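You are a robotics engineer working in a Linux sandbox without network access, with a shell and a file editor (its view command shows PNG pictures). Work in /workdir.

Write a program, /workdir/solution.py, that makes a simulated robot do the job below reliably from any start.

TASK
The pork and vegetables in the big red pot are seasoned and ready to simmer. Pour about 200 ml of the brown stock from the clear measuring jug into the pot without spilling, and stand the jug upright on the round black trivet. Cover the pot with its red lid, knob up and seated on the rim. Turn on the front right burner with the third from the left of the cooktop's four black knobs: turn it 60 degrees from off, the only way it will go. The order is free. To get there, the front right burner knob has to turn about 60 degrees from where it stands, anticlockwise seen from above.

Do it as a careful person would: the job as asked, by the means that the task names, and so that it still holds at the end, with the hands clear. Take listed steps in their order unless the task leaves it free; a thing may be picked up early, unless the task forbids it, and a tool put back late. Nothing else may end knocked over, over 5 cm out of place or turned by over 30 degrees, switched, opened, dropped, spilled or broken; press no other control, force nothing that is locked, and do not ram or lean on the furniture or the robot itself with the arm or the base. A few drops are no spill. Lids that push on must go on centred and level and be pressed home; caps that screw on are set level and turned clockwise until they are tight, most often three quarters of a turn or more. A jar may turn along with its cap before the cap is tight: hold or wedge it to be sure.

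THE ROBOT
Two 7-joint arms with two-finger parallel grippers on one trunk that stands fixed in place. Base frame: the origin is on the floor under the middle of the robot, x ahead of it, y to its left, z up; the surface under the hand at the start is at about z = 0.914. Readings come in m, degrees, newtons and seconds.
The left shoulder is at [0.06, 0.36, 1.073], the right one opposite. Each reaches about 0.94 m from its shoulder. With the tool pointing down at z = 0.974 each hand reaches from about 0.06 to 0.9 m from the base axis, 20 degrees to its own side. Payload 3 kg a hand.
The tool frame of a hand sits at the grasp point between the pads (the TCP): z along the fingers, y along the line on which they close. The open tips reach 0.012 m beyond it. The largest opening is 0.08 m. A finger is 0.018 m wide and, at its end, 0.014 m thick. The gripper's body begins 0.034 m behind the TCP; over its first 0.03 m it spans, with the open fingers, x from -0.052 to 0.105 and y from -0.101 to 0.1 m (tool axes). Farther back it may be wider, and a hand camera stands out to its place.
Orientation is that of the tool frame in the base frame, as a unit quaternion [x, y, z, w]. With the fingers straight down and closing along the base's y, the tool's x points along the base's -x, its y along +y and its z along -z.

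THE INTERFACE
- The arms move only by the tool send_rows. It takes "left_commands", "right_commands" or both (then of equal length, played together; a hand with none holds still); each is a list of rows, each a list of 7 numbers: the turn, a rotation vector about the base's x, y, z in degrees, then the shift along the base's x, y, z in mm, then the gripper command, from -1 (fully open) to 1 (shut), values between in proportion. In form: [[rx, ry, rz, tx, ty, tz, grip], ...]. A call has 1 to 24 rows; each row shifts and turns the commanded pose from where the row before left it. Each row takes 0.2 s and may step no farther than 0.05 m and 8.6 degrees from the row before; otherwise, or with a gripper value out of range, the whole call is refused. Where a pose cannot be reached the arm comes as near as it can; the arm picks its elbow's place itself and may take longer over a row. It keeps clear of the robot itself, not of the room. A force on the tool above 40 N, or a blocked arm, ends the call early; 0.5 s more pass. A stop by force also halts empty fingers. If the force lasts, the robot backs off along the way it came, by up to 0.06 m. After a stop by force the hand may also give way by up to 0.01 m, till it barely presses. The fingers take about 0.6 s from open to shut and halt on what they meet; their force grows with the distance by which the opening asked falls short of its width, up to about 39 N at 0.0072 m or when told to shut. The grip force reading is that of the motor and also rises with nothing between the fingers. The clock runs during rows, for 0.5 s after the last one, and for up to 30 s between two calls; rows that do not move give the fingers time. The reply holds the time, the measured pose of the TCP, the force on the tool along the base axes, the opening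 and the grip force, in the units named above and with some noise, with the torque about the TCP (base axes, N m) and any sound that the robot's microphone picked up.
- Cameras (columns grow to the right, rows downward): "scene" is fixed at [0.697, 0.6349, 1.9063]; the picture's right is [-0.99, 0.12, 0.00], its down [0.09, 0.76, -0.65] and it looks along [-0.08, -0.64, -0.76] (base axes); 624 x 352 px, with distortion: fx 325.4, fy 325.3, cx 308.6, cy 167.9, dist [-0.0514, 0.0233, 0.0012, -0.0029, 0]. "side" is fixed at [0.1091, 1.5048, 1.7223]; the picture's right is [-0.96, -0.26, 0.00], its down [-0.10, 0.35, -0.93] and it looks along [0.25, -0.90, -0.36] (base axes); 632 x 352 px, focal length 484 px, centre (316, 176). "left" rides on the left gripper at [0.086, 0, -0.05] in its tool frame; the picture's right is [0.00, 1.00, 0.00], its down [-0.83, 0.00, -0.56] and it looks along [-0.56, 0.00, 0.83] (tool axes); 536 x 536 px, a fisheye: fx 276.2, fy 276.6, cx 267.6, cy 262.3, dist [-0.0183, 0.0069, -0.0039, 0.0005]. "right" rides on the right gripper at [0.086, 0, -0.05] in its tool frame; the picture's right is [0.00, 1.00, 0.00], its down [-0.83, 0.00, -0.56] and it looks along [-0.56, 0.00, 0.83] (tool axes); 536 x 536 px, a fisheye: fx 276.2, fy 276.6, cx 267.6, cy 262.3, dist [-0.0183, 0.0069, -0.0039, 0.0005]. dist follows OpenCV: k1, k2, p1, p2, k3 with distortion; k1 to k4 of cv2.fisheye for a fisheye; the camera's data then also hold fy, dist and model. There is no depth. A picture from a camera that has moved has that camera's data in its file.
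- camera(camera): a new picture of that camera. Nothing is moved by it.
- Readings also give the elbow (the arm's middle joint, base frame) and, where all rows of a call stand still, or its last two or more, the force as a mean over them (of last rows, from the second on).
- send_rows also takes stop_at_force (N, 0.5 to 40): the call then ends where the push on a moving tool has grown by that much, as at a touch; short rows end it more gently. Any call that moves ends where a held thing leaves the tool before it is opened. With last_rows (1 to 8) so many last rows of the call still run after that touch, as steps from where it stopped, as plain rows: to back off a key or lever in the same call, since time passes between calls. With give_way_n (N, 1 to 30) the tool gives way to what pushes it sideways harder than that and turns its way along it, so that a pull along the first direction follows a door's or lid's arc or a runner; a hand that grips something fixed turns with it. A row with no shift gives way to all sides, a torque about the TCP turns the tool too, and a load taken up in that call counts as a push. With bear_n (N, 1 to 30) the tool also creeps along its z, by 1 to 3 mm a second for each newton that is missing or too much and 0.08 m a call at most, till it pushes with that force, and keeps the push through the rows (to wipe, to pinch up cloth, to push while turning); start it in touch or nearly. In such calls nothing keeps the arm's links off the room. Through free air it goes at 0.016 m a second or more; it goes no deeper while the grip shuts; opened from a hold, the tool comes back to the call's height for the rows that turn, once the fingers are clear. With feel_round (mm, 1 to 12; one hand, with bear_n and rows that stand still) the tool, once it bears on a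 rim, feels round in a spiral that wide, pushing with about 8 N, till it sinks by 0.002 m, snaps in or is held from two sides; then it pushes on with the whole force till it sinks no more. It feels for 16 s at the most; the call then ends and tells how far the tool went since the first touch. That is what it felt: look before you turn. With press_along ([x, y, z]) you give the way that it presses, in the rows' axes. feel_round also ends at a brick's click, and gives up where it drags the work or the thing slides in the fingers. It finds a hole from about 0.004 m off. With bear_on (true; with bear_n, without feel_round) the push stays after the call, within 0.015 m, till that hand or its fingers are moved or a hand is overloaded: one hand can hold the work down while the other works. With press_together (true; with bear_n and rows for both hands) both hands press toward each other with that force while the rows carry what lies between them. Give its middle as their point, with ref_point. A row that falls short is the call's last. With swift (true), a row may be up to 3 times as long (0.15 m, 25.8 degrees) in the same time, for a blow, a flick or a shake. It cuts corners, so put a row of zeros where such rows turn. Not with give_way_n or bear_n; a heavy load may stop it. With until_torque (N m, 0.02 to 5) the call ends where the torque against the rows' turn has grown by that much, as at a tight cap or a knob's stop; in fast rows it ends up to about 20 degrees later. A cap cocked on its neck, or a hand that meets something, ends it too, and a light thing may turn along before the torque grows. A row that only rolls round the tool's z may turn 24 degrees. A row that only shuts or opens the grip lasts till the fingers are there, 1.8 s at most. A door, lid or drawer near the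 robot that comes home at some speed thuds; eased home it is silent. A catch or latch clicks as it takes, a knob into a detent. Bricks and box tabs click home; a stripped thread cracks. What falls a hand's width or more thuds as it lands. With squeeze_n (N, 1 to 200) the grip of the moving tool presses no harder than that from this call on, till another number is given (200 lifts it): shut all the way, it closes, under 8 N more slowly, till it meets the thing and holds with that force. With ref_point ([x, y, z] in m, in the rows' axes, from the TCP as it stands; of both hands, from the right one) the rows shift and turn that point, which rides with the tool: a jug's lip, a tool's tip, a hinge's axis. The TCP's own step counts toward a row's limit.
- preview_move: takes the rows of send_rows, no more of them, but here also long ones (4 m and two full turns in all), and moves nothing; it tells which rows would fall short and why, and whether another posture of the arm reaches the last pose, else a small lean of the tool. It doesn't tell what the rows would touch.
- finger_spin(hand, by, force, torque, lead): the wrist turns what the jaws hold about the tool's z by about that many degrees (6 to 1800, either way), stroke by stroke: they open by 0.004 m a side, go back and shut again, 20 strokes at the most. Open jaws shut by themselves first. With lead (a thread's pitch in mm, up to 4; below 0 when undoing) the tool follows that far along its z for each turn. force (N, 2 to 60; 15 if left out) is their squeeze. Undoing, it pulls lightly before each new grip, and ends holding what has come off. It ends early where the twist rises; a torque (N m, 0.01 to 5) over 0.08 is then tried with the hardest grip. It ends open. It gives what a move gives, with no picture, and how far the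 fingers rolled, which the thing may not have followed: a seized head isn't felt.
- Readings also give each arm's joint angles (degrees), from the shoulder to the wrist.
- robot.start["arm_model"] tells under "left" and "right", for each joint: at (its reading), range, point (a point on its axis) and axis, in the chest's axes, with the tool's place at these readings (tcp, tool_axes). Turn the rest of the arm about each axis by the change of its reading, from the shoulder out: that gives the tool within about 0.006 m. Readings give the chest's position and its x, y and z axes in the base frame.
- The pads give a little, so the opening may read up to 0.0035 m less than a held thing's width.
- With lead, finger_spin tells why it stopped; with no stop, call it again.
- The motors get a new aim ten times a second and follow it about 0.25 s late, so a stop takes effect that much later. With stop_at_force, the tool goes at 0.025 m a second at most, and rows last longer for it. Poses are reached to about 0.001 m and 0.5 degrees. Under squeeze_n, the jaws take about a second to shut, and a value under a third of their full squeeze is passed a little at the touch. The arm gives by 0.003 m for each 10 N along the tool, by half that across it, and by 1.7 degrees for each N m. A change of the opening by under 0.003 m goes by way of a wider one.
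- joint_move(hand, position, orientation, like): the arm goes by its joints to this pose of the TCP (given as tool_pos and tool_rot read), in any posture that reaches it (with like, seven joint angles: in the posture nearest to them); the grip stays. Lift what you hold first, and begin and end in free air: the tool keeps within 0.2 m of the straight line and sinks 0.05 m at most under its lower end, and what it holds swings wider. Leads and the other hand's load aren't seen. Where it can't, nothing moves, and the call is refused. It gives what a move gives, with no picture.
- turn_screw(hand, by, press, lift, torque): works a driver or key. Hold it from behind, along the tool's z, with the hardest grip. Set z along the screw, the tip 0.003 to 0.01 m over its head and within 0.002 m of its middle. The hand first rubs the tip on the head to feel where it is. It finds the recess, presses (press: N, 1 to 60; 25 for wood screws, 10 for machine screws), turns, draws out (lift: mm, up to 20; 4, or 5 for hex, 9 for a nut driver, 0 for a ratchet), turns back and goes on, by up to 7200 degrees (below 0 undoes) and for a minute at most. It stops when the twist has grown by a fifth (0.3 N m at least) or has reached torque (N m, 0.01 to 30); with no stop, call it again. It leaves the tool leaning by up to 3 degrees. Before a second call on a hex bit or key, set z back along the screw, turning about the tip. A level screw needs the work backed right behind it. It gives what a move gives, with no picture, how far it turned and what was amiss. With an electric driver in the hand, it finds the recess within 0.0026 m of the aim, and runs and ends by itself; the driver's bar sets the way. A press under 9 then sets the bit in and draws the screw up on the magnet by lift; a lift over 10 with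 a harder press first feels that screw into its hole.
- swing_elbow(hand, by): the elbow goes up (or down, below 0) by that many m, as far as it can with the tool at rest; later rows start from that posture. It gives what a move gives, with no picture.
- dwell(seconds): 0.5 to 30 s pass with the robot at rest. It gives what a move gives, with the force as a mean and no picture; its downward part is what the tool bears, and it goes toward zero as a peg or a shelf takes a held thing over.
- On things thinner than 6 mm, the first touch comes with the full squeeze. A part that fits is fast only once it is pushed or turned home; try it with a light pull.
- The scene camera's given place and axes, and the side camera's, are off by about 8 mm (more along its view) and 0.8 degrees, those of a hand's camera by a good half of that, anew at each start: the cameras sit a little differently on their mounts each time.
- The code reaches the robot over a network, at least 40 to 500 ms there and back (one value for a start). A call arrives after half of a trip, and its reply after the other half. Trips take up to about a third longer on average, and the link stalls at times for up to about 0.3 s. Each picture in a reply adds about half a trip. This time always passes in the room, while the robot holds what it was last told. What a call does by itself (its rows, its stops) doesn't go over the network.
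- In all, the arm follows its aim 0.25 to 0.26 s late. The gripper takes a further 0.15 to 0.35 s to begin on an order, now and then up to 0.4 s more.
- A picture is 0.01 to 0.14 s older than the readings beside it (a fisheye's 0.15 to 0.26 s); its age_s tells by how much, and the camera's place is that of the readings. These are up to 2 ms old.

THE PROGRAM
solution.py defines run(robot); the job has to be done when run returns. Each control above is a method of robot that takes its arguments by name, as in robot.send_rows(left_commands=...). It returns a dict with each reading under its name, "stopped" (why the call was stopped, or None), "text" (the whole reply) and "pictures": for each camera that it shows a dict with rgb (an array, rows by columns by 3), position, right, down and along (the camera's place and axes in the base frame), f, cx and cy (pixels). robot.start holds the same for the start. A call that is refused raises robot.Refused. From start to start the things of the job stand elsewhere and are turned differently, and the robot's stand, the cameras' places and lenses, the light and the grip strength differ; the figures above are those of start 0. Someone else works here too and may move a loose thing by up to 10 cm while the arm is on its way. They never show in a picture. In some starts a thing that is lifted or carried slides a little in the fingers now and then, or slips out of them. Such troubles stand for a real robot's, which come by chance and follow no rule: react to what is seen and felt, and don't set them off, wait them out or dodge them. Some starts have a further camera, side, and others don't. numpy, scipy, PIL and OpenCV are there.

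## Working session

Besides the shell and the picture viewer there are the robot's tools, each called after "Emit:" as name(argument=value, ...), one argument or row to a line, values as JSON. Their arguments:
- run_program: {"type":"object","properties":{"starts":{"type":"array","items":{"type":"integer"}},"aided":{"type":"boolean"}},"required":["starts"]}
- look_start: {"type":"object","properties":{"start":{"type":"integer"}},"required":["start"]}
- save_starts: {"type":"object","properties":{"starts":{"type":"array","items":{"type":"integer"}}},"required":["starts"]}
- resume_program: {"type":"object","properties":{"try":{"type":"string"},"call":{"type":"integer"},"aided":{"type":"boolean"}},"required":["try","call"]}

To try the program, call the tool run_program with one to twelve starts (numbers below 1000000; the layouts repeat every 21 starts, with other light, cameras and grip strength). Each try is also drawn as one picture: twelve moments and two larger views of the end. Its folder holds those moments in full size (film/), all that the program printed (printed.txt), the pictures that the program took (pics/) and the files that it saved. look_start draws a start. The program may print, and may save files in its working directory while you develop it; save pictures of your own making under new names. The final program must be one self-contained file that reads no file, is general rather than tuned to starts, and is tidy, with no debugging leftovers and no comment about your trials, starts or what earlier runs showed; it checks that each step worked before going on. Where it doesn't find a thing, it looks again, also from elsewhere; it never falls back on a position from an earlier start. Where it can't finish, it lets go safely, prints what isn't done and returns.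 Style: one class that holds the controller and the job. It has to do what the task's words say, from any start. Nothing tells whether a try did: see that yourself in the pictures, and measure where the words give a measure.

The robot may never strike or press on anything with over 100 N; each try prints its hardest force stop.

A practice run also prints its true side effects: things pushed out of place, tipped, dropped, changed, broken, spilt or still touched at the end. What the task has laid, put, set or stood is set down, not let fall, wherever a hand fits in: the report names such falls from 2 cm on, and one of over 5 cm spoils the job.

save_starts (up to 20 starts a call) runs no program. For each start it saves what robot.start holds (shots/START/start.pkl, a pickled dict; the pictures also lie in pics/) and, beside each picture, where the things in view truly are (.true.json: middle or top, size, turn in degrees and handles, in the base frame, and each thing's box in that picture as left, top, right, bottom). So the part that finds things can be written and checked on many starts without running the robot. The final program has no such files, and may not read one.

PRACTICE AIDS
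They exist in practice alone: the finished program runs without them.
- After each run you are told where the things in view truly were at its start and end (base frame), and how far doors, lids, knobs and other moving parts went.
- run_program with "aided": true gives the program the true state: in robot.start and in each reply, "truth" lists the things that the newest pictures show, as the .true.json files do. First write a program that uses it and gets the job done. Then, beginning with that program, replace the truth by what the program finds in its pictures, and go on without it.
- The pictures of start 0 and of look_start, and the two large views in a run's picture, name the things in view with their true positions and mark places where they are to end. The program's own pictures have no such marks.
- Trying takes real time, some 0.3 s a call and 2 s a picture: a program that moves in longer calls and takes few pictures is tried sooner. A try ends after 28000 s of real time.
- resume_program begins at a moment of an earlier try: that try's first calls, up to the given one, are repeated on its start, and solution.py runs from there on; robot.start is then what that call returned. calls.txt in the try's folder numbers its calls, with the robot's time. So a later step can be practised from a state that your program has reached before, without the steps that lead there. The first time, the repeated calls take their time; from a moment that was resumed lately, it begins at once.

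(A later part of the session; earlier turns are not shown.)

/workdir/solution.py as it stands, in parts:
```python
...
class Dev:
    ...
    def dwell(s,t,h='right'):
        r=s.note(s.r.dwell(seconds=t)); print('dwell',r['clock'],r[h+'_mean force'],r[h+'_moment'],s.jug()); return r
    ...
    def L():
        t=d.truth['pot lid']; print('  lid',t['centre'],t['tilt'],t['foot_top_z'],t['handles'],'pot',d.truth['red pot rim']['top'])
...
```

View /workdir/v/m.png

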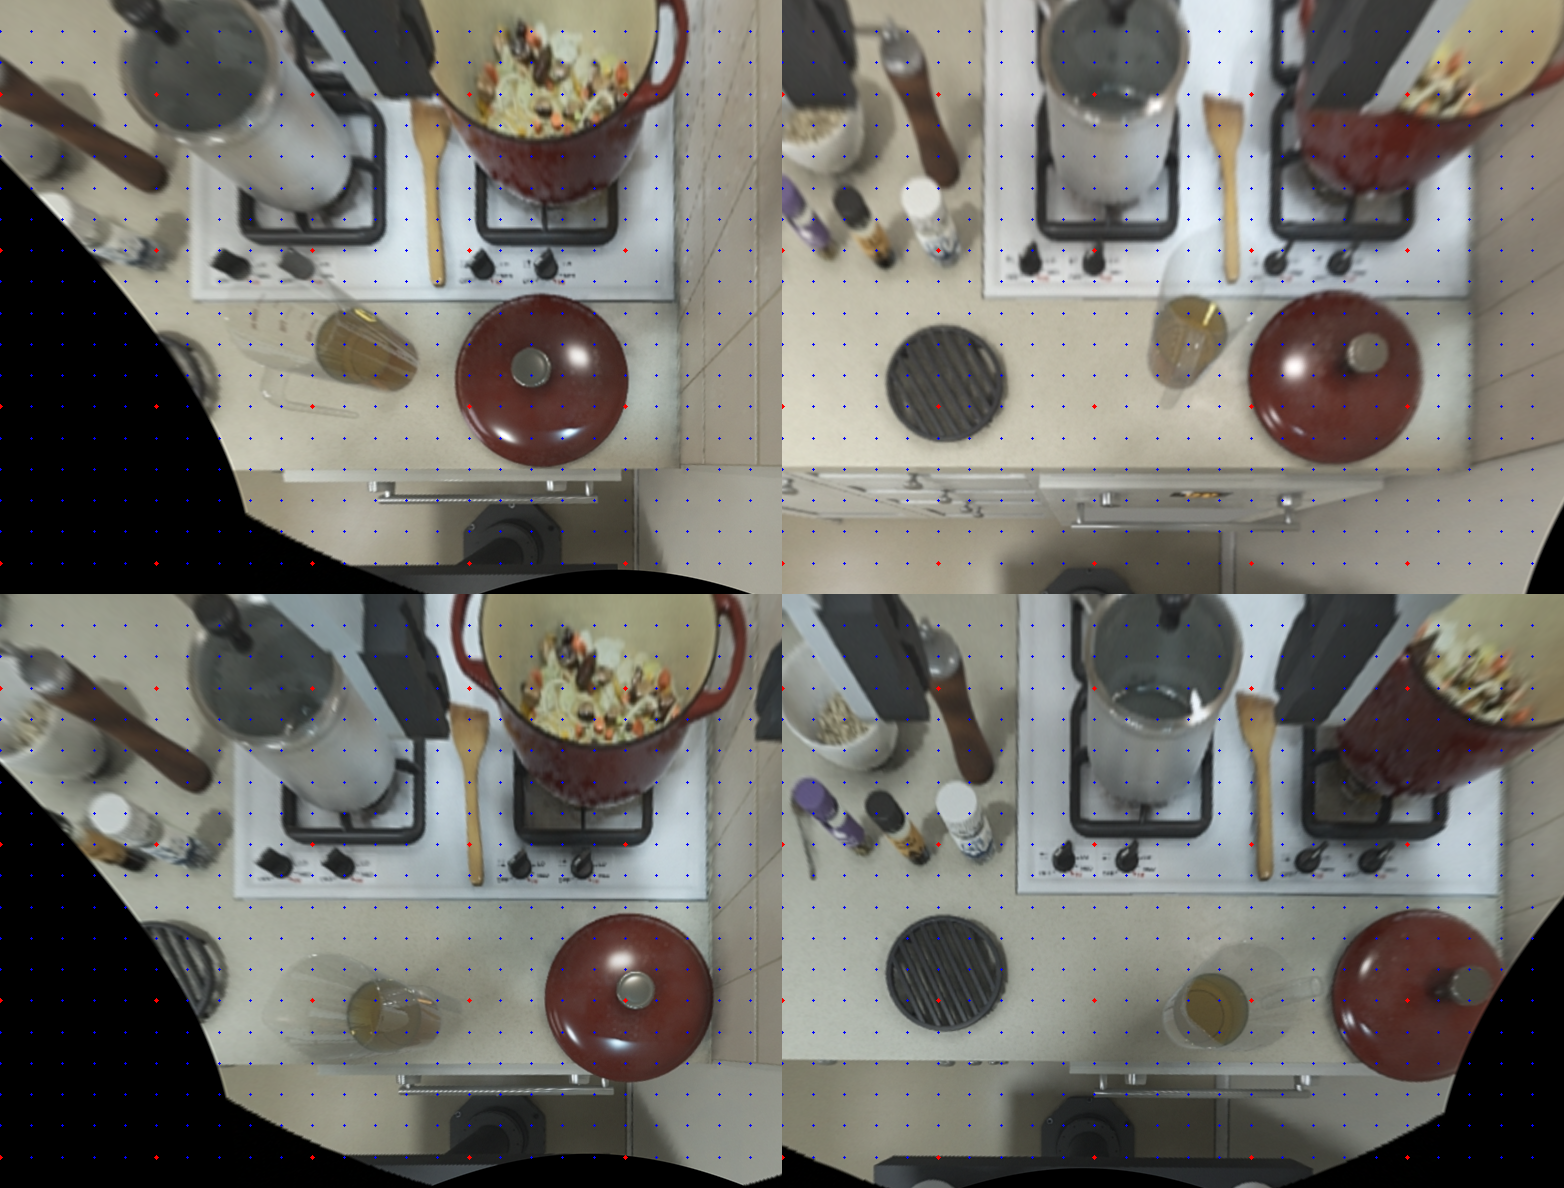

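```bash
cd /workdir/dev; cat > aided.py <<'E'
import numpy as np, pickle
from scipy.spatial.transform import Rotation
UP=np.array([0,0,1.]); COUNTER=0.914
def way(h): return np.array([np.cos(np.radians(h)),np.sin(np.radians(h)),0.])
def frame(a): return Rotation.from_euler('ZYZ',[a[0],180-a[1],a[2]],degrees=True).as_matrix()
def wrap(a): return (a+180)%360-180
CAM=np.array([0.086,0,-0.05])
class Job:
    def __init__(s,robot):
        s.robot=robot; s.truth={}; s.take(robot.start); s.aim,s.rot=s.pose(); s.ang=np.zeros(3); s.jaws=-1; s.n=0; s.minelb=0
    def take(s,r):
        s.now=r
        for t in r.get('truth') or []: s.truth[t['name']]=t
        return r
    def pose(s): return np.array(s.now['right_tool_pos']),Rotation.from_quat(s.now['right_tool_rot']).as_matrix()
    def log(s,tag):
        p,R=s.pose(); L=s.now; q=np.array(L['right_joint angles']); lim=np.array(s.robot.start['arm_model']['right']['range'])
        m=np.minimum(q-lim[:,0],lim[:,1]-q); e=np.linalg.norm(p-s.aim)*1000; a=np.degrees(Rotation.from_matrix(R@s.rot.T).magnitude())
        print('%5.1f %-10s'%(L['clock'],tag),np.round(p,3),'e %.1f %.1f'%(e,a),'F',L['right_wrist_force'],'w',L['right_gripper_width'],'q',np.round(q).astype(int),'m%d'%m.min(),'elb',L['right_elbow'][1],'BAD' if e>6 or a>2.5 or m.min()<4 else '')
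    def move(s,p=None,ang=None,step=0.03,turn=5.3,about=(0,0,0),settle=0,tag='',**k):
        a0=s.ang; a1=a0 if ang is None else np.array(ang,float); about=np.array(about,float)
        c0=s.aim+s.rot@about; c1=c0 if p is None else np.array(p,float)
        def at(u):
            R=frame(a0+u*(a1-a0)); return c0+u*(c1-c0)-R@about,R
        S=[at(u) for u in np.linspace(0,1,21)]
        ds=max(np.linalg.norm(b[0]-a[0]) for a,b in zip(S,S[1:]))*20; da=max(np.degrees(Rotation.from_matrix(b[1]@a[1].T).magnitude()) for a,b in zip(S,S[1:]))*20
        n=int(max(2,np.ceil(ds/step),np.ceil(da/turn))); parts=int(np.ceil(n/(24-settle))); n=int(np.ceil(n/parts))
        for j in range(parts):
            rows=[]
            for i in range(1,n+1):
                u=(j+0.5-0.5*np.cos(np.pi*i/n))/parts; p1,R1=at(u)
                rows.append([*Rotation.from_matrix(R1@s.rot.T).as_rotvec(degrees=True),*(1000*(p1-s.aim)),s.jaws]); s.aim,s.rot=p1,R1
            if j==parts-1: rows+=[[0,0,0,0,0,0,s.jaws]]*settle
            s.take(s.robot.send_rows(right_commands=np.array(rows,float).tolist(),**k)); s.ang=a0+u*(a1-a0)
            if s.now['stopped']:
                s.aim,s.rot=s.pose(); us=np.linspace(0,1,101)
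                u=us[np.argmin([Rotation.from_matrix(frame(a0+u*(a1-a0))@s.rot.T).magnitude() for u in us])]; s.ang=a0+u*(a1-a0)
                s.log(tag+' STOP'); 
                if 'stop_at_force' not in k: print(s.now['stopped'])
                return False
        s.log(tag); return True
    def grip(s,w,**k):
        s.jaws=1-2*w/0.08; s.take(s.robot.send_rows(right_commands=[[0,0,0,0,0,0,s.jaws]]*5,**k)); s.log('grip')
    def weigh(s,t):
        s.take(s.robot.dwell(seconds=t)); return -s.now['right_mean force'][2]
    def snap(s,name):
        r=s.take(s.robot.camera(camera='right')); pic=dict(r['pictures']['right']); pic['truth']=dict(s.truth); pic['tool']=s.pose(); pic['opening']=r['right_gripper_width']
        s.n+=1; pickle.dump(pic,open('snap_%02d_%s.pkl'%(s.n,name),'wb'))
        st={n:s.truth[n].get('centre') for n in('stock jug','pot lid','trivet','cast iron pot') if n in s.truth}
        old=getattr(s,'old',st)
        for n in st:
            if n in old and np.linalg.norm(np.subtract(st[n],old[n]))>0.003 and n not in getattr(s,'mine',()): print('!!!! MOVED',n,old[n],st[n])
        s.old=st
    def look(s,name,cam,ang):
        s.move(cam,ang,about=CAM,settle=2,tag=name); s.snap(name)
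    def jug(s):
        t=s.truth['stock jug']; ax=np.array(t['centre'])-0.0145*way(t['yaw']); ax[2]=t['foot_top_z'][0]; return ax,wrap(t['yaw']+180)
    def held(s,name):
        t=s.truth[name]; p,R=s.pose(); print('      held',np.round(1000*R.T@(np.array(t['handles'][0])-p)),np.round(1000*R.T@(np.array(t['centre'])-p)),'tilt',t['tilt'],'ang',s.ang.round(),'M',s.now['right_moment'])
    def az(s,p): return np.degrees(np.arctan2(p[1]+0.36,p[0]-0.06))
    def park(s):
        d=np.array([0.25,0.62,1.35])-s.now['left_tool_pos']; n=18
        s.take(s.robot.send_rows(left_commands=[[0,0,0,*(d*1000/n).tolist(),-1]]*n))
    def pick_up(s,ax,head,sense,tilt):
        s.mine=('stock jug',)
        s.grip(0,squeeze_n=200); s.edge=s.rot.T@(ax+0.047*way(head)-s.aim); s.lip=s.rot.T@(ax+0.072*way(head)+0.145*UP-s.aim); s.level=s.ang[1]
        s.move(None,s.ang-[0,tilt,0],about=s.edge,step=0.008,turn=2.5,tag='roll')
        s.move(s.aim+0.03*UP,step=0.008,tag='lift'); print('weight',s.weigh(2)); s.held('stock jug')
    def put_down(s,ax):
        e=ax+0.047*way(s.ang[0])
        s.move(e+0.012*UP,about=s.edge,step=0.01,tag='low'); s.held('stock jug')
        s.move(e-0.008*UP,about=s.edge,step=0.002,stop_at_force=2.5,tag='land'); print('      landed',np.round(1000*(s.aim+s.rot@s.edge-e),1))
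        s.move(None,[s.ang[0],s.level,s.ang[2]],about=s.edge,step=0.005,turn=2,stop_at_force=10,tag='unroll'); s.held('stock jug')
        s.grip(0.06); print('      jug off',np.round(1000*(s.jug()[0]-ax)))
    def run(s):
        s.park()
        s.look('A',[0.50,-0.33,1.36],[0,-10,0]); s.look('B',[0.50,0.10,1.36],[10,-20,0]); s.look('C',[0.56,-0.05,1.33],[0,0,-90])
        s.look('D',[0.55,-0.05,1.33],[-10,45,-180]); s.look('E',[0.62,-0.3,1.33],[-5,55,-180])
        ax,head=s.jug()
        s.look('J0',ax+[0,0,0.31],[-10,19,-180]); ax,head=s.jug()
        s.look('J1',ax+[-0.09,0.09,0.29],[-45,48,-180]); s.look('J2',ax+[0.11,0.06,0.31],[-10,5,-180]); s.look('J3',ax+[0,-0.12,0.31],[-10,19,-180])
        ax,head=s.jug(); kn=np.array(s.truth['front right burner knob']['centre']); lid=np.array(s.truth['pot lid']['centre']); tr=np.array(s.truth['trivet']['centre'])
        spot=np.array([kn[0]-0.165,np.clip(max(ax[1],-0.06,lid[1]+0.27),-1,tr[1]-0.17),COUNTER]); goal=s.az(spot)-40
        head=goal+wrap(head-goal); roll=0 if head>goal else -180
        print('turn',head,goal,spot)
        g=ax-0.086*way(head)+0.127*UP
        s.grip(0.06); s.move(g+0.13*UP,[head,0,roll],tag='over')
        for i in range(2):
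            s.move(g+0.05*UP,settle=2,tag='pre'); s.snap('T0')
            a2,h2=s.jug()
            if np.linalg.norm(a2-ax)<0.004: break
            ax,head=a2,head+wrap(h2-head); g=ax-0.086*way(head)+0.127*UP; s.move(g+0.08*UP,[head,0,roll])
        s.move(g,step=0.008,settle=2,tag='at'); s.snap('T1')
        s.pick_up(ax,head,1,28)
        s.move(spot+0.03*UP+0.047*way(goal),[goal,s.ang[1],roll],about=s.edge,step=0.02,turn=4,tag='turn')
        s.put_down(spot); s.move(s.aim+0.06*UP,tag='up'); s.mine=()
        ax,head=s.jug(); s.old['stock jug']=s.truth['stock jug']['centre']
        s.move(s.aim+0.06*UP,[head,19,-180],tag='flip')
        s.look('K0',ax+[0,0,0.31],[head,19,-180]); ax,head=s.jug()
        g=ax-0.086*way(head)+0.127*UP
        s.move(g-0.05*way(head)+0.06*UP,[head,60,-180],settle=2,tag='side0'); s.snap('S0')
        s.move(g-0.045*way(head),[head,90,-180],settle=2,tag='side1'); s.snap('S1')
        s.move(g,step=0.008,settle=2,tag='at'); s.snap('S2')
        s.pick_up(ax,head,1,33)
        s.move(s.aim+0.16*UP,step=0.015,tag='raise')
        pot=np.array(s.truth['red pot rim']['top']); h=s.az(pot)-8
        s.move(pot-0.16*way(h)+0.15*UP,[h,50,-180],about=s.lip,step=0.02,turn=3,settle=2,tag='near'); s.snap('P0'); s.held('stock jug')
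        pot=np.array(s.truth['red pot rim']['top'])
        def lip(t): return pot-0.04*way(h)+(0.085-0.0018*(min(t,64)-44))*UP
        t=44; s.move(lip(t),[h,90-t,-180],about=s.lip,step=0.012,turn=2,settle=2,tag='overpot'); s.snap('P1')
        w0=s.weigh(10); print('w0',w0); out=0
        while out<190 and t<78:
            t+=np.clip((200-out)/36,0.3,3)
            s.move(lip(t),[h,90-t,-180],about=s.lip,step=0.003,turn=0.6,tag='pour')
            if 40<out<140 and s.n<40: s.snap('P2')
            if out>20: s.weigh(3)
            out=(w0-s.weigh(3 if out<100 else 6))/0.00981; print('      t %.1f out %.0f'%(t,out))
        s.held('stock jug')
        s.move(lip(44),[h,46,-180],about=s.lip,step=0.008,turn=2,tag='back'); print('poured',(w0-s.weigh(10))/0.00981)
        s.move(pot-0.18*way(h)+0.17*UP,[h,62,-180],about=s.lip,step=0.015,turn=3,tag='away')
        tr=np.array(s.truth['trivet']['centre']); tr[2]=0.932; h=s.az(tr)-35
        s.move(tr+[0,-0.17,0.16],[h-8,62,-180],about=s.edge,step=0.022,turn=3,settle=2,tag='neartr'); s.snap('V0'); s.held('stock jug')
        tr=np.array(s.truth['trivet']['centre']); tr[2]=0.932
        s.move(tr+0.047*way(h)+0.05*UP,[h,68,-180],about=s.edge,step=0.015,turn=3,settle=2,tag='overtr'); s.snap('V1')
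        tr=np.array(s.truth['trivet']['centre']); tr[2]=0.932
        s.put_down(tr); s.move(s.aim-0.045*way(h),step=0.01,settle=2,tag='out'); s.snap('V2')
        s.move(s.aim+0.10*UP,tag='up'); s.look('V3',tr+[0,-0.05,0.32],[h,25,-180]); s.mine=()
        pot=np.array(s.truth['red pot rim']['top']); h=s.az(pot)-5
        s.look('Q0',pot-0.12*way(h)+0.26*UP,[h,48,-180])
        s.look('Q1',pot-0.06*way(h)+0.20*UP,[h,45,-180])
        lid=np.array(s.truth['pot lid']['handles'][0]); a=[-50,55,-180]; z=frame(a)[:,2]
        s.grip(0.08); s.look('L0',lid+[-0.03,0.05,0.29],[-40,35,-180]); lid=np.array(s.truth['pot lid']['handles'][0])
        s.move(lid-0.07*z+0.02*UP,a,settle=2,tag='prelid'); s.snap('L1'); lid=np.array(s.truth['pot lid']['handles'][0])
        s.move(lid-0.04*z,step=0.015); s.move(lid,step=0.008,settle=2,tag='at'); s.snap('L2'); s.mine=('pot lid',)
        s.grip(0); s.move(s.aim+[0,0.008,0.03],step=0.006,tag='lift'); print('weight',s.weigh(1)); s.held('pot lid')
        s.move(s.aim+[0,0.03,0.17],step=0.02,tag='raise'); s.held('pot lid')
        pot=np.array(s.truth['red pot rim']['top']); h=s.az(pot)-3
        s.move(pot-0.22*way(h)+0.13*UP,[h,55,-180],step=0.02,turn=3,settle=2,tag='near'); s.snap('M0'); s.held('pot lid')
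        pot=np.array(s.truth['red pot rim']['top'])
        s.move(pot+0.088*UP,step=0.015,settle=2,tag='over'); s.snap('M1'); s.held('pot lid')
        s.move(pot+0.05*UP,step=0.002,stop_at_force=15,tag='seat'); s.held('pot lid')
        s.grip(0.08); s.move(s.aim-0.08*s.rot[:,2],settle=2,tag='off'); s.snap('M2'); print('      lid',s.truth['pot lid']['centre'],s.truth['pot lid']['foot_top_z'],pot); s.old['pot lid']=s.truth['pot lid']['centre']; s.mine=()
        s.move(kn+[-0.08,0.05,0.29],[-5,20,-180],tag='back')
        s.look('N0',kn+[-0.10,0.12,0.27],[-10,-10,0])
        s.grip(0.035); s.look('N1',kn+[-0.035,0.035,0.20],[-45,-15,0])
        g=np.r_[kn[:2],0.941]; a=[-45,15,0]; z=frame(a)[:,2]
        s.move(g-0.05*z,a,settle=2,tag='prekn'); s.snap('N2')
        s.move(g,step=0.004,stop_at_force=5,tag='at'); s.grip(0,squeeze_n=20)
        s.move(None,[15,15,0],turn=3,settle=1,tag='twist'); s.grip(0.035)
        s.move(s.aim-0.05*s.rot[:,2],settle=2,tag='off'); s.snap('N3')
        s.move(s.aim+[-0.03,0.03,0.1]); s.look('N4',kn+[-0.035,0.035,0.20],[-45,-15,0])
        s.move([0.45,-0.2,1.3],[0,0,0],tag='home')
def run(robot): Job(robot).run()
E
cp aided.py ../solution.py
```

```text
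(no output)
```

Emit:
run_program(
  starts=[1],
  aided=true,
)

```text
start 1: the program crashed; ended at 7 s after 3 calls; force stops 0; side effects: none; picture: runs/009_start1/film.png
truly, at the start (base frame, m): stock jug middle [0.461, -0.063, 0.986], turned -62.0 degrees; cast iron pot middle [0.85, -0.35, 0.999], turned -98.0 degrees; trivet middle [0.468, 0.365, 0.923], turned -92.0 degrees; pot lid middle [0.45, -0.341, 0.948], turned 3.0 degrees; red pot rim top [0.85, -0.35, 1.054], turned -90.0 degrees; front right burner knob middle [0.669, -0.228, 0.925], turned to 0.0 degrees (shut 0.0, open 150.0)
truly, at the end (base frame, m): stock jug middle [0.461, -0.063, 0.986], turned -62.0 degrees; cast iron pot middle [0.85, -0.35, 0.999], turned -98.0 degrees; trivet middle [0.468, 0.365, 0.923], turned -92.0 degrees; pot lid middle [0.45, -0.341, 0.948], turned 3.0 degrees; red pot rim top [0.85, -0.35, 1.054], turned -90.0 degrees; front right burner knob middle [0.669, -0.228, 0.925], turned to 0.0 degrees (shut 0.0, open 150.0); rear right burner knob middle [0.669, -0.328, 0.925], turned to 0.0 degrees (shut 0.0, open 150.0); smoked pork chunk middle [0.81, -0.338, 0.965], turned -90.0 degrees; onion wedge middle [0.807, -0.335, 0.954], turned 162.0 degrees; smoked pork chunk middle [0.815, -0.391, 0.963], turned -92.0 degrees; onion wedge middle [0.808, -0.277, 0.953], turned 137.0 degrees; carrot slice middle [0.816, -0.46, 0.981], turned -88.0 degrees; onion wedge middle [0.816, -0.379, 0.953], turned -128.0 degrees; smoked pork chunk middle [0.823, -0.355, 0.954], turned -100.0 degrees; onion sliver middle [0.834, -0.327, 0.959], turned -89.0 degrees; smoked pork chunk middle [0.82, -0.452, 0.972], turned -88.0 degrees
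truly, parts that move: front right burner knob turns from 0 (shut) to 150 (open) degrees: 0 at the start, 0 to 0 on the way, 0 at the end; rear right burner knob turns from 0 (shut) to 150 (open) degrees: 0 at the start, 0 to 0 on the way, 0 at the end
  6.6 A          [ 0.576 -0.33   1.296] e 0.6 0.1 F [-0.3, 0.5, -0.3] w 0.0801 q [  5   2  -2  81   1 107   3] m72 elb -0.3575 
Traceback (most recent call last):
  File "solution.py", line 153, in run
    def run(robot): Job(robot).run()
                    ~~~~~~~~~~~~~~^^
  File "solution.py", line 77, in run
    s.look('A',[0.50,-0.33,1.36],[0,-10,0]); s.look('B',[0.50,0.10,1.36],[10,-20,0]); s.look('C',[0.56,-0.05,1.33],[0,0,-90])
    ~~~~~~^^^^^^^^^^^^^^^^^^^^^^^^^^^^^^^^^
  File "solution.py", line 55, in look
    s.move(cam,ang,about=CAM,settle=2,tag=name); s.snap(name)
                                                 ~~~~~~^^^^^^
  File "solution.py", line 47, in snap
    r=s.take(s.robot.camera(camera='right')); pic=dict(r['pictures']['right']); pic['truth']=dict(s.truth); pic['tool']=s.pose(); pic['opening']=r['right_gripper_width']
                                                                                                                        ~~~~~~^^
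  File "solution.py", line 15, in pose
    def pose(s): return np.array(s.now['right_tool_pos']),Rotation.from_quat(s.now['right_tool_rot']).as_matrix()
                                 ~~~~~^^^^^^^^^^^^^^^^^^
KeyError: 'right_tool_pos'
```

```bash
cd /workdir; head -n -15 $(ls -d runs/* | tail -1)/printed.txt | sed -e 's/ F \[[^]]*\]//' -e 's/  */ /g' | cut -c1-130
```

```text
 6.6 A [ 0.576 -0.33 1.296] e 0.6 0.1 w 0.0801 q [ 5 2 -2 81 1 107 3] m72 elb -0.3575 
Traceback (most recent call last):
 File "solution.py", line 153, in run
```

```bash
cd /workdir && ls -la . dev runs | head -80 && cat dev/aided.py
```

```text
.:
total 48
drwxr-xr-x  8 agent agent  4096 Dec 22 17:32 .
drwxr-xr-x 22 root  root   4096 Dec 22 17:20 ..
drwxr-xr-x  2 agent agent  4096 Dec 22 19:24 dev
drwxr-xr-x  2 agent agent  4096 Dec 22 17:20 pics
drwxr-xr-x  9 agent agent  4096 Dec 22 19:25 runs
drwxr-xr-x 42 agent agent  4096 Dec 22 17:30 shots
-rw-r--r--  1 agent agent 11184 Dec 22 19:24 solution.py
drwxr-xr-x  3 agent agent  4096 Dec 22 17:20 start0
-rw-r--r--  1 agent agent   866 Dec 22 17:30 summ.py
drwxr-xr-x  2 agent agent  4096 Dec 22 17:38 v

dev:
total 72
drwxr-xr-x 2 agent agent  4096 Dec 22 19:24 .
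drwxr-xr-x 8 agent agent  4096 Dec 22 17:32 ..
-rw-r--r-- 1 agent agent 11184 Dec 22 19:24 aided.py
-rwxr-xr-x 1 agent agent    64 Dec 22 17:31 build.sh
-rw-r--r-- 1 agent agent   889 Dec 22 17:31 e1.py
-rw-r--r-- 1 agent agent   867 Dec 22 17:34 e2.py
-rw-r--r-- 1 agent agent  1018 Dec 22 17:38 e3.py
-rw-r--r-- 1 agent agent  1191 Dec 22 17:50 e4.py
-rw-r--r-- 1 agent agent  2215 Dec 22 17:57 e5.py
-rw-r--r-- 1 agent agent  2224 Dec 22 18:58 e6.py
-rw-r--r-- 1 agent agent   809 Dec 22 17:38 k1.py
-rw-r--r-- 1 agent agent  1751 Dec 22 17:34 kin.py
-rw-r--r-- 1 agent agent  4314 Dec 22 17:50 lib.py
-rw-r--r-- 1 agent agent   612 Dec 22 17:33 mont.py
-rw-r--r-- 1 agent agent  1602 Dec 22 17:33 vis.py

runs:
total 36
drwxr-xr-x 9 agent agent 4096 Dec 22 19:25 .
drwxr-xr-x 8 agent agent 4096 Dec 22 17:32 ..
drwxr-xr-x 4 agent agent 4096 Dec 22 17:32 003_start0
drwxr-xr-x 4 agent agent 4096 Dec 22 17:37 004_start0
drwxr-xr-x 4 agent agent 4096 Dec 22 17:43 005_start0
drwxr-xr-x 4 agent agent 4096 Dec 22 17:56 006_start0
drwxr-xr-x 4 agent agent 4096 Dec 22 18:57 007_start0
drwxr-xr-x 4 agent agent 4096 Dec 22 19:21 008_start4
drwxr-xr-x 4 agent agent 4096 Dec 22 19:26 009_start1
import numpy as np, pickle
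from scipy.spatial.transform import Rotation
UP=np.array([0,0,1.]); COUNTER=0.914
def way(h): return np.array([np.cos(np.radians(h)),np.sin(np.radians(h)),0.])
def frame(a): return Rotation.from_euler('ZYZ',[a[0],180-a[1],a[2]],degrees=True).as_matrix()
def wrap(a): return (a+180)%360-180
CAM=np.array([0.086,0,-0.05])
class Job:
    def __init__(s,robot):
        s.robot=robot; s.truth={}; s.take(robot.start); s.aim,s.rot=s.pose(); s.ang=np.zeros(3); s.jaws=-1; s.n=0; s.minelb=0
    def take(s,r):
        s.now=r
        for t in r.get('truth') or []: s.truth[t['name']]=t
        return r
    def pose(s): return np.array(s.now['right_tool_pos']),Rotation.from_quat(s.now['right_tool_rot']).as_matrix()
    def log(s,tag):
        p,R=s.pose(); L=s.now; q=np.array(L['right_joint angles']); lim=np.array(s.robot.start['arm_model']['right']['range'])
        m=np.minimum(q-lim[:,0],lim[:,1]-q); e=np.linalg.norm(p-s.aim)*1000; a=np.degrees(Rotation.from_matrix(R@s.rot.T).magnitude())
        print('%5.1f %-10s'%(L['clock'],tag),np.round(p,3),'e %.1f %.1f'%(e,a),'F',L['right_wrist_force'],'w',L['right_gripper_width'],'q',np.round(q).astype(int),'m%d'%m.min(),'elb',L['right_elbow'][1],'BAD' if e>6 or a>2.5 or m.min()<4 else '')
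    def move(s,p=None,ang=None,step=0.03,turn=5.3,about=(0,0,0),settle=0,tag='',**k):
        a0=s.ang; a1=a0 if ang is None else np.array(ang,float); about=np.array(about,float)
        c0=s.aim+s.rot@about; c1=c0 if p is None else np.array(p,float)
        def at(u):
            R=frame(a0+u*(a1-a0)); return c0+u*(c1-c0)-R@about,R
        S=[at(u) for u in np.linspace(0,1,21)]
        ds=max(np.linalg.norm(b[0]-a[0]) for a,b in zip(S,S[1:]))*20; da=max(np.degrees(Rotation.from_matrix(b[1]@a[1].T).magnitude()) for a,b in zip(S,S[1:]))*20
        n=int(max(2,np.ceil(ds/step),np.ceil(da/turn))); parts=int(np.ceil(n/(24-settle))); n=int(np.ceil(n/parts))
        for j in range(parts):
            rows=[]
            for i in range(1,n+1):
                u=(j+0.5-0.5*np.cos(np.pi*i/n))/parts; p1,R1=at(u)
                rows.append([*Rotation.from_matrix(R1@s.rot.T).as_rotvec(degrees=True),*(1000*(p1-s.aim)),s.jaws]); s.aim,s.rot=p1,R1
            if j==parts-1: rows+=[[0,0,0,0,0,0,s.jaws]]*settle
            s.take(s.robot.send_rows(right_commands=np.array(rows,float).tolist(),**k)); s.ang=a0+u*(a1-a0)
            if s.now['stopped']:
                s.aim,s.rot=s.pose(); us=np.linspace(0,1,101)
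                u=us[np.argmin([Rotation.from_matrix(frame(a0+u*(a1-a0))@s.rot.T).magnitude() for u in us])]; s.ang=a0+u*(a1-a0)
                s.log(tag+' STOP'); 
                if 'stop_at_force' not in k: print(s.now['stopped'])
                return False
        s.log(tag); return True
    def grip(s,w,**k):
        s.jaws=1-2*w/0.08; s.take(s.robot.send_rows(right_commands=[[0,0,0,0,0,0,s.jaws]]*5,**k)); s.log('grip')
    def weigh(s,t):
        s.take(s.robot.dwell(seconds=t)); return -s.now['right_mean force'][2]
    def snap(s,name):
        r=s.take(s.robot.camera(camera='right')); pic=dict(r['pictures']['right']); pic['truth']=dict(s.truth); pic['tool']=s.pose(); pic['opening']=r['right_gripper_width']
        s.n+=1; pickle.dump(pic,open('snap_%02d_%s.pkl'%(s.n,name),'wb'))
        st={n:s.truth[n].get('centre') for n in('stock jug','pot lid','trivet','cast iron pot') if n in s.truth}
        old=getattr(s,'old',st)
        for n in st:
            if n in old and np.linalg.norm(np.subtract(st[n],old[n]))>0.003 and n not in getattr(s,'mine',()): print('!!!! MOVED',n,old[n],st[n])
        s.old=st
    def look(s,name,cam,ang):
        s.move(cam,ang,about=CAM,settle=2,tag=name); s.snap(name)
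    def jug(s):
        t=s.truth['stock jug']; ax=np.array(t['centre'])-0.0145*way(t['yaw']); ax[2]=t['foot_top_z'][0]; return ax,wrap(t['yaw']+180)
    def held(s,name):
        t=s.truth[name]; p,R=s.pose(); print('      held',np.round(1000*R.T@(np.array(t['handles'][0])-p)),np.round(1000*R.T@(np.array(t['centre'])-p)),'tilt',t['tilt'],'ang',s.ang.round(),'M',s.now['right_moment'])
    def az(s,p): return np.degrees(np.arctan2(p[1]+0.36,p[0]-0.06))
    def park(s):
        d=np.array([0.25,0.62,1.35])-s.now['left_tool_pos']; n=18
        s.take(s.robot.send_rows(left_commands=[[0,0,0,*(d*1000/n).tolist(),-1]]*n))
    def pick_up(s,ax,head,sense,tilt):
        s.mine=('stock jug',)
        s.grip(0,squeeze_n=200); s.edge=s.rot.T@(ax+0.047*way(head)-s.aim); s.lip=s.rot.T@(ax+0.072*way(head)+0.145*UP-s.aim); s.level=s.ang[1]
        s.move(None,s.ang-[0,tilt,0],about=s.edge,step=0.008,turn=2.5,tag='roll')
        s.move(s.aim+0.03*UP,step=0.008,tag='lift'); print('weight',s.weigh(2)); s.held('stock jug')
    def put_down(s,ax):
        e=ax+0.047*way(s.ang[0])
        s.move(e+0.012*UP,about=s.edge,step=0.01,tag='low'); s.held('stock jug')
        s.move(e-0.008*UP,about=s.edge,step=0.002,stop_at_force=2.5,tag='land'); print('      landed',np.round(1000*(s.aim+s.rot@s.edge-e),1))
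        s.move(None,[s.ang[0],s.level,s.ang[2]],about=s.edge,step=0.005,turn=2,stop_at_force=10,tag='unroll'); s.held('stock jug')
        s.grip(0.06); print('      jug off',np.round(1000*(s.jug()[0]-ax)))
    def run(s):
        s.park()
        s.look('A',[0.50,-0.33,1.36],[0,-10,0]); s.look('B',[0.50,0.10,1.36],[10,-20,0]); s.look('C',[0.56,-0.05,1.33],[0,0,-90])
        s.look('D',[0.55,-0.05,1.33],[-10,45,-180]); s.look('E',[0.62,-0.3,1.33],[-5,55,-180])
        ax,head=s.jug()
        s.look('J0',ax+[0,0,0.31],[-10,19,-180]); ax,head=s.jug()
        s.look('J1',ax+[-0.09,0.09,0.29],[-45,48,-180]); s.look('J2',ax+[0.11,0.06,0.31],[-10,5,-180]); s.look('J3',ax+[0,-0.12,0.31],[-10,19,-180])
        ax,head=s.jug(); kn=np.array(s.truth['front right burner knob']['centre']); lid=np.array(s.truth['pot lid']['centre']); tr=np.array(s.truth['trivet']['centre'])
        spot=np.array([kn[0]-0.165,np.clip(max(ax[1],-0.06,lid[1]+0.27),-1,tr[1]-0.17),COUNTER]); goal=s.az(spot)-40
        head=goal+wrap(head-goal); roll=0 if head>goal else -180
        print('turn',head,goal,spot)
        g=ax-0.086*way(head)+0.127*UP
        s.grip(0.06); s.move(g+0.13*UP,[head,0,roll],tag='over')
        for i in range(2):
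            s.move(g+0.05*UP,settle=2,tag='pre'); s.snap('T0')
            a2,h2=s.jug()
            if np.linalg.norm(a2-ax)<0.004: break
            ax,head=a2,head+wrap(h2-head); g=ax-0.086*way(head)+0.127*UP; s.move(g+0.08*UP,[head,0,roll])
        s.move(g,step=0.008,settle=2,tag='at'); s.snap('T1')
        s.pick_up(ax,head,1,28)
        s.move(spot+0.03*UP+0.047*way(goal),[goal,s.ang[1],roll],about=s.edge,step=0.02,turn=4,tag='turn')
        s.put_down(spot); s.move(s.aim+0.06*UP,tag='up'); s.mine=()
        ax,head=s.jug(); s.old['stock jug']=s.truth['stock jug']['centre']
        s.move(s.aim+0.06*UP,[head,19,-180],tag='flip')
        s.look('K0',ax+[0,0,0.31],[head,19,-180]); ax,head=s.jug()
        g=ax-0.086*way(head)+0.127*UP
        s.move(g-0.05*way(head)+0.06*UP,[head,60,-180],settle=2,tag='side0'); s.snap('S0')
        s.move(g-0.045*way(head),[head,90,-180],settle=2,tag='side1'); s.snap('S1')
        s.move(g,step=0.008,settle=2,tag='at'); s.snap('S2')
        s.pick_up(ax,head,1,33)
        s.move(s.aim+0.16*UP,step=0.015,tag='raise')
        pot=np.array(s.truth['red pot rim']['top']); h=s.az(pot)-8
        s.move(pot-0.16*way(h)+0.15*UP,[h,50,-180],about=s.lip,step=0.02,turn=3,settle=2,tag='near'); s.snap('P0'); s.held('stock jug')
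        pot=np.array(s.truth['red pot rim']['top'])
        def lip(t): return pot-0.04*way(h)+(0.085-0.0018*(min(t,64)-44))*UP
        t=44; s.move(lip(t),[h,90-t,-180],about=s.lip,step=0.012,turn=2,settle=2,tag='overpot'); s.snap('P1')
        w0=s.weigh(10); print('w0',w0); out=0
        while out<190 and t<78:
            t+=np.clip((200-out)/36,0.3,3)
            s.move(lip(t),[h,90-t,-180],about=s.lip,step=0.003,turn=0.6,tag='pour')
            if 40<out<140 and s.n<40: s.snap('P2')
            if out>20: s.weigh(3)
            out=(w0-s.weigh(3 if out<100 else 6))/0.00981; print('      t %.1f out %.0f'%(t,out))
        s.held('stock jug')
        s.move(lip(44),[h,46,-180],about=s.lip,step=0.008,turn=2,tag='back'); print('poured',(w0-s.weigh(10))/0.00981)
        s.move(pot-0.18*way(h)+0.17*UP,[h,62,-180],about=s.lip,step=0.015,turn=3,tag='away')
        tr=np.array(s.truth['trivet']['centre']); tr[2]=0.932; h=s.az(tr)-35
        s.move(tr+[0,-0.17,0.16],[h-8,62,-180],about=s.edge,step=0.022,turn=3,settle=2,tag='neartr'); s.snap('V0'); s.held('stock jug')
        tr=np.array(s.truth['trivet']['centre']); tr[2]=0.932
        s.move(tr+0.047*way(h)+0.05*UP,[h,68,-180],about=s.edge,step=0.015,turn=3,settle=2,tag='overtr'); s.snap('V1')
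        tr=np.array(s.truth['trivet']['centre']); tr[2]=0.932
        s.put_down(tr); s.move(s.aim-0.045*way(h),step=0.01,settle=2,tag='out'); s.snap('V2')
        s.move(s.aim+0.10*UP,tag='up'); s.look('V3',tr+[0,-0.05,0.32],[h,25,-180]); s.mine=()
        pot=np.array(s.truth['red pot rim']['top']); h=s.az(pot)-5
        s.look('Q0',pot-0.12*way(h)+0.26*UP,[h,48,-180])
        s.look('Q1',pot-0.06*way(h)+0.20*UP,[h,45,-180])
        lid=np.array(s.truth['pot lid']['handles'][0]); a=[-50,55,-180]; z=frame(a)[:,2]
        s.grip(0.08); s.look('L0',lid+[-0.03,0.05,0.29],[-40,35,-180]); lid=np.array(s.truth['pot lid']['handles'][0])
        s.move(lid-0.07*z+0.02*UP,a,settle=2,tag='prelid'); s.snap('L1'); lid=np.array(s.truth['pot lid']['handles'][0])
        s.move(lid-0.04*z,step=0.015); s.move(lid,step=0.008,settle=2,tag='at'); s.snap('L2'); s.mine=('pot lid',)
        s.grip(0); s.move(s.aim+[0,0.008,0.03],step=0.006,tag='lift'); print('weight',s.weigh(1)); s.held('pot lid')
        s.move(s.aim+[0,0.03,0.17],step=0.02,tag='raise'); s.held('pot lid')
        pot=np.array(s.truth['red pot rim']['top']); h=s.az(pot)-3
        s.move(pot-0.22*way(h)+0.13*UP,[h,55,-180],step=0.02,turn=3,settle=2,tag='near'); s.snap('M0'); s.held('pot lid')
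        pot=np.array(s.truth['red pot rim']['top'])
        s.move(pot+0.088*UP,step=0.015,settle=2,tag='over'); s.snap('M1'); s.held('pot lid')
        s.move(pot+0.05*UP,step=0.002,stop_at_force=15,tag='seat'); s.held('pot lid')
        s.grip(0.08); s.move(s.aim-0.08*s.rot[:,2],settle=2,tag='off'); s.snap('M2'); print('      lid',s.truth['pot lid']['centre'],s.truth['pot lid']['foot_top_z'],pot); s.old['pot lid']=s.truth['pot lid']['centre']; s.mine=()
        s.move(kn+[-0.08,0.05,0.29],[-5,20,-180],tag='back')
        s.look('N0',kn+[-0.10,0.12,0.27],[-10,-10,0])
        s.grip(0.035); s.look('N1',kn+[-0.035,0.035,0.20],[-45,-15,0])
        g=np.r_[kn[:2],0.941]; a=[-45,15,0]; z=frame(a)[:,2]
        s.move(g-0.05*z,a,settle=2,tag='prekn'); s.snap('N2')
        s.move(g,step=0.004,stop_at_force=5,tag='at'); s.grip(0,squeeze_n=20)
        s.move(None,[15,15,0],turn=3,settle=1,tag='twist'); s.grip(0.035)
        s.move(s.aim-0.05*s.rot[:,2],settle=2,tag='off'); s.snap('N3')
        s.move(s.aim+[-0.03,0.03,0.1]); s.look('N4',kn+[-0.035,0.035,0.20],[-45,-15,0])
        s.move([0.45,-0.2,1.3],[0,0,0],tag='home')
def run(robot): Job(robot).run()
```

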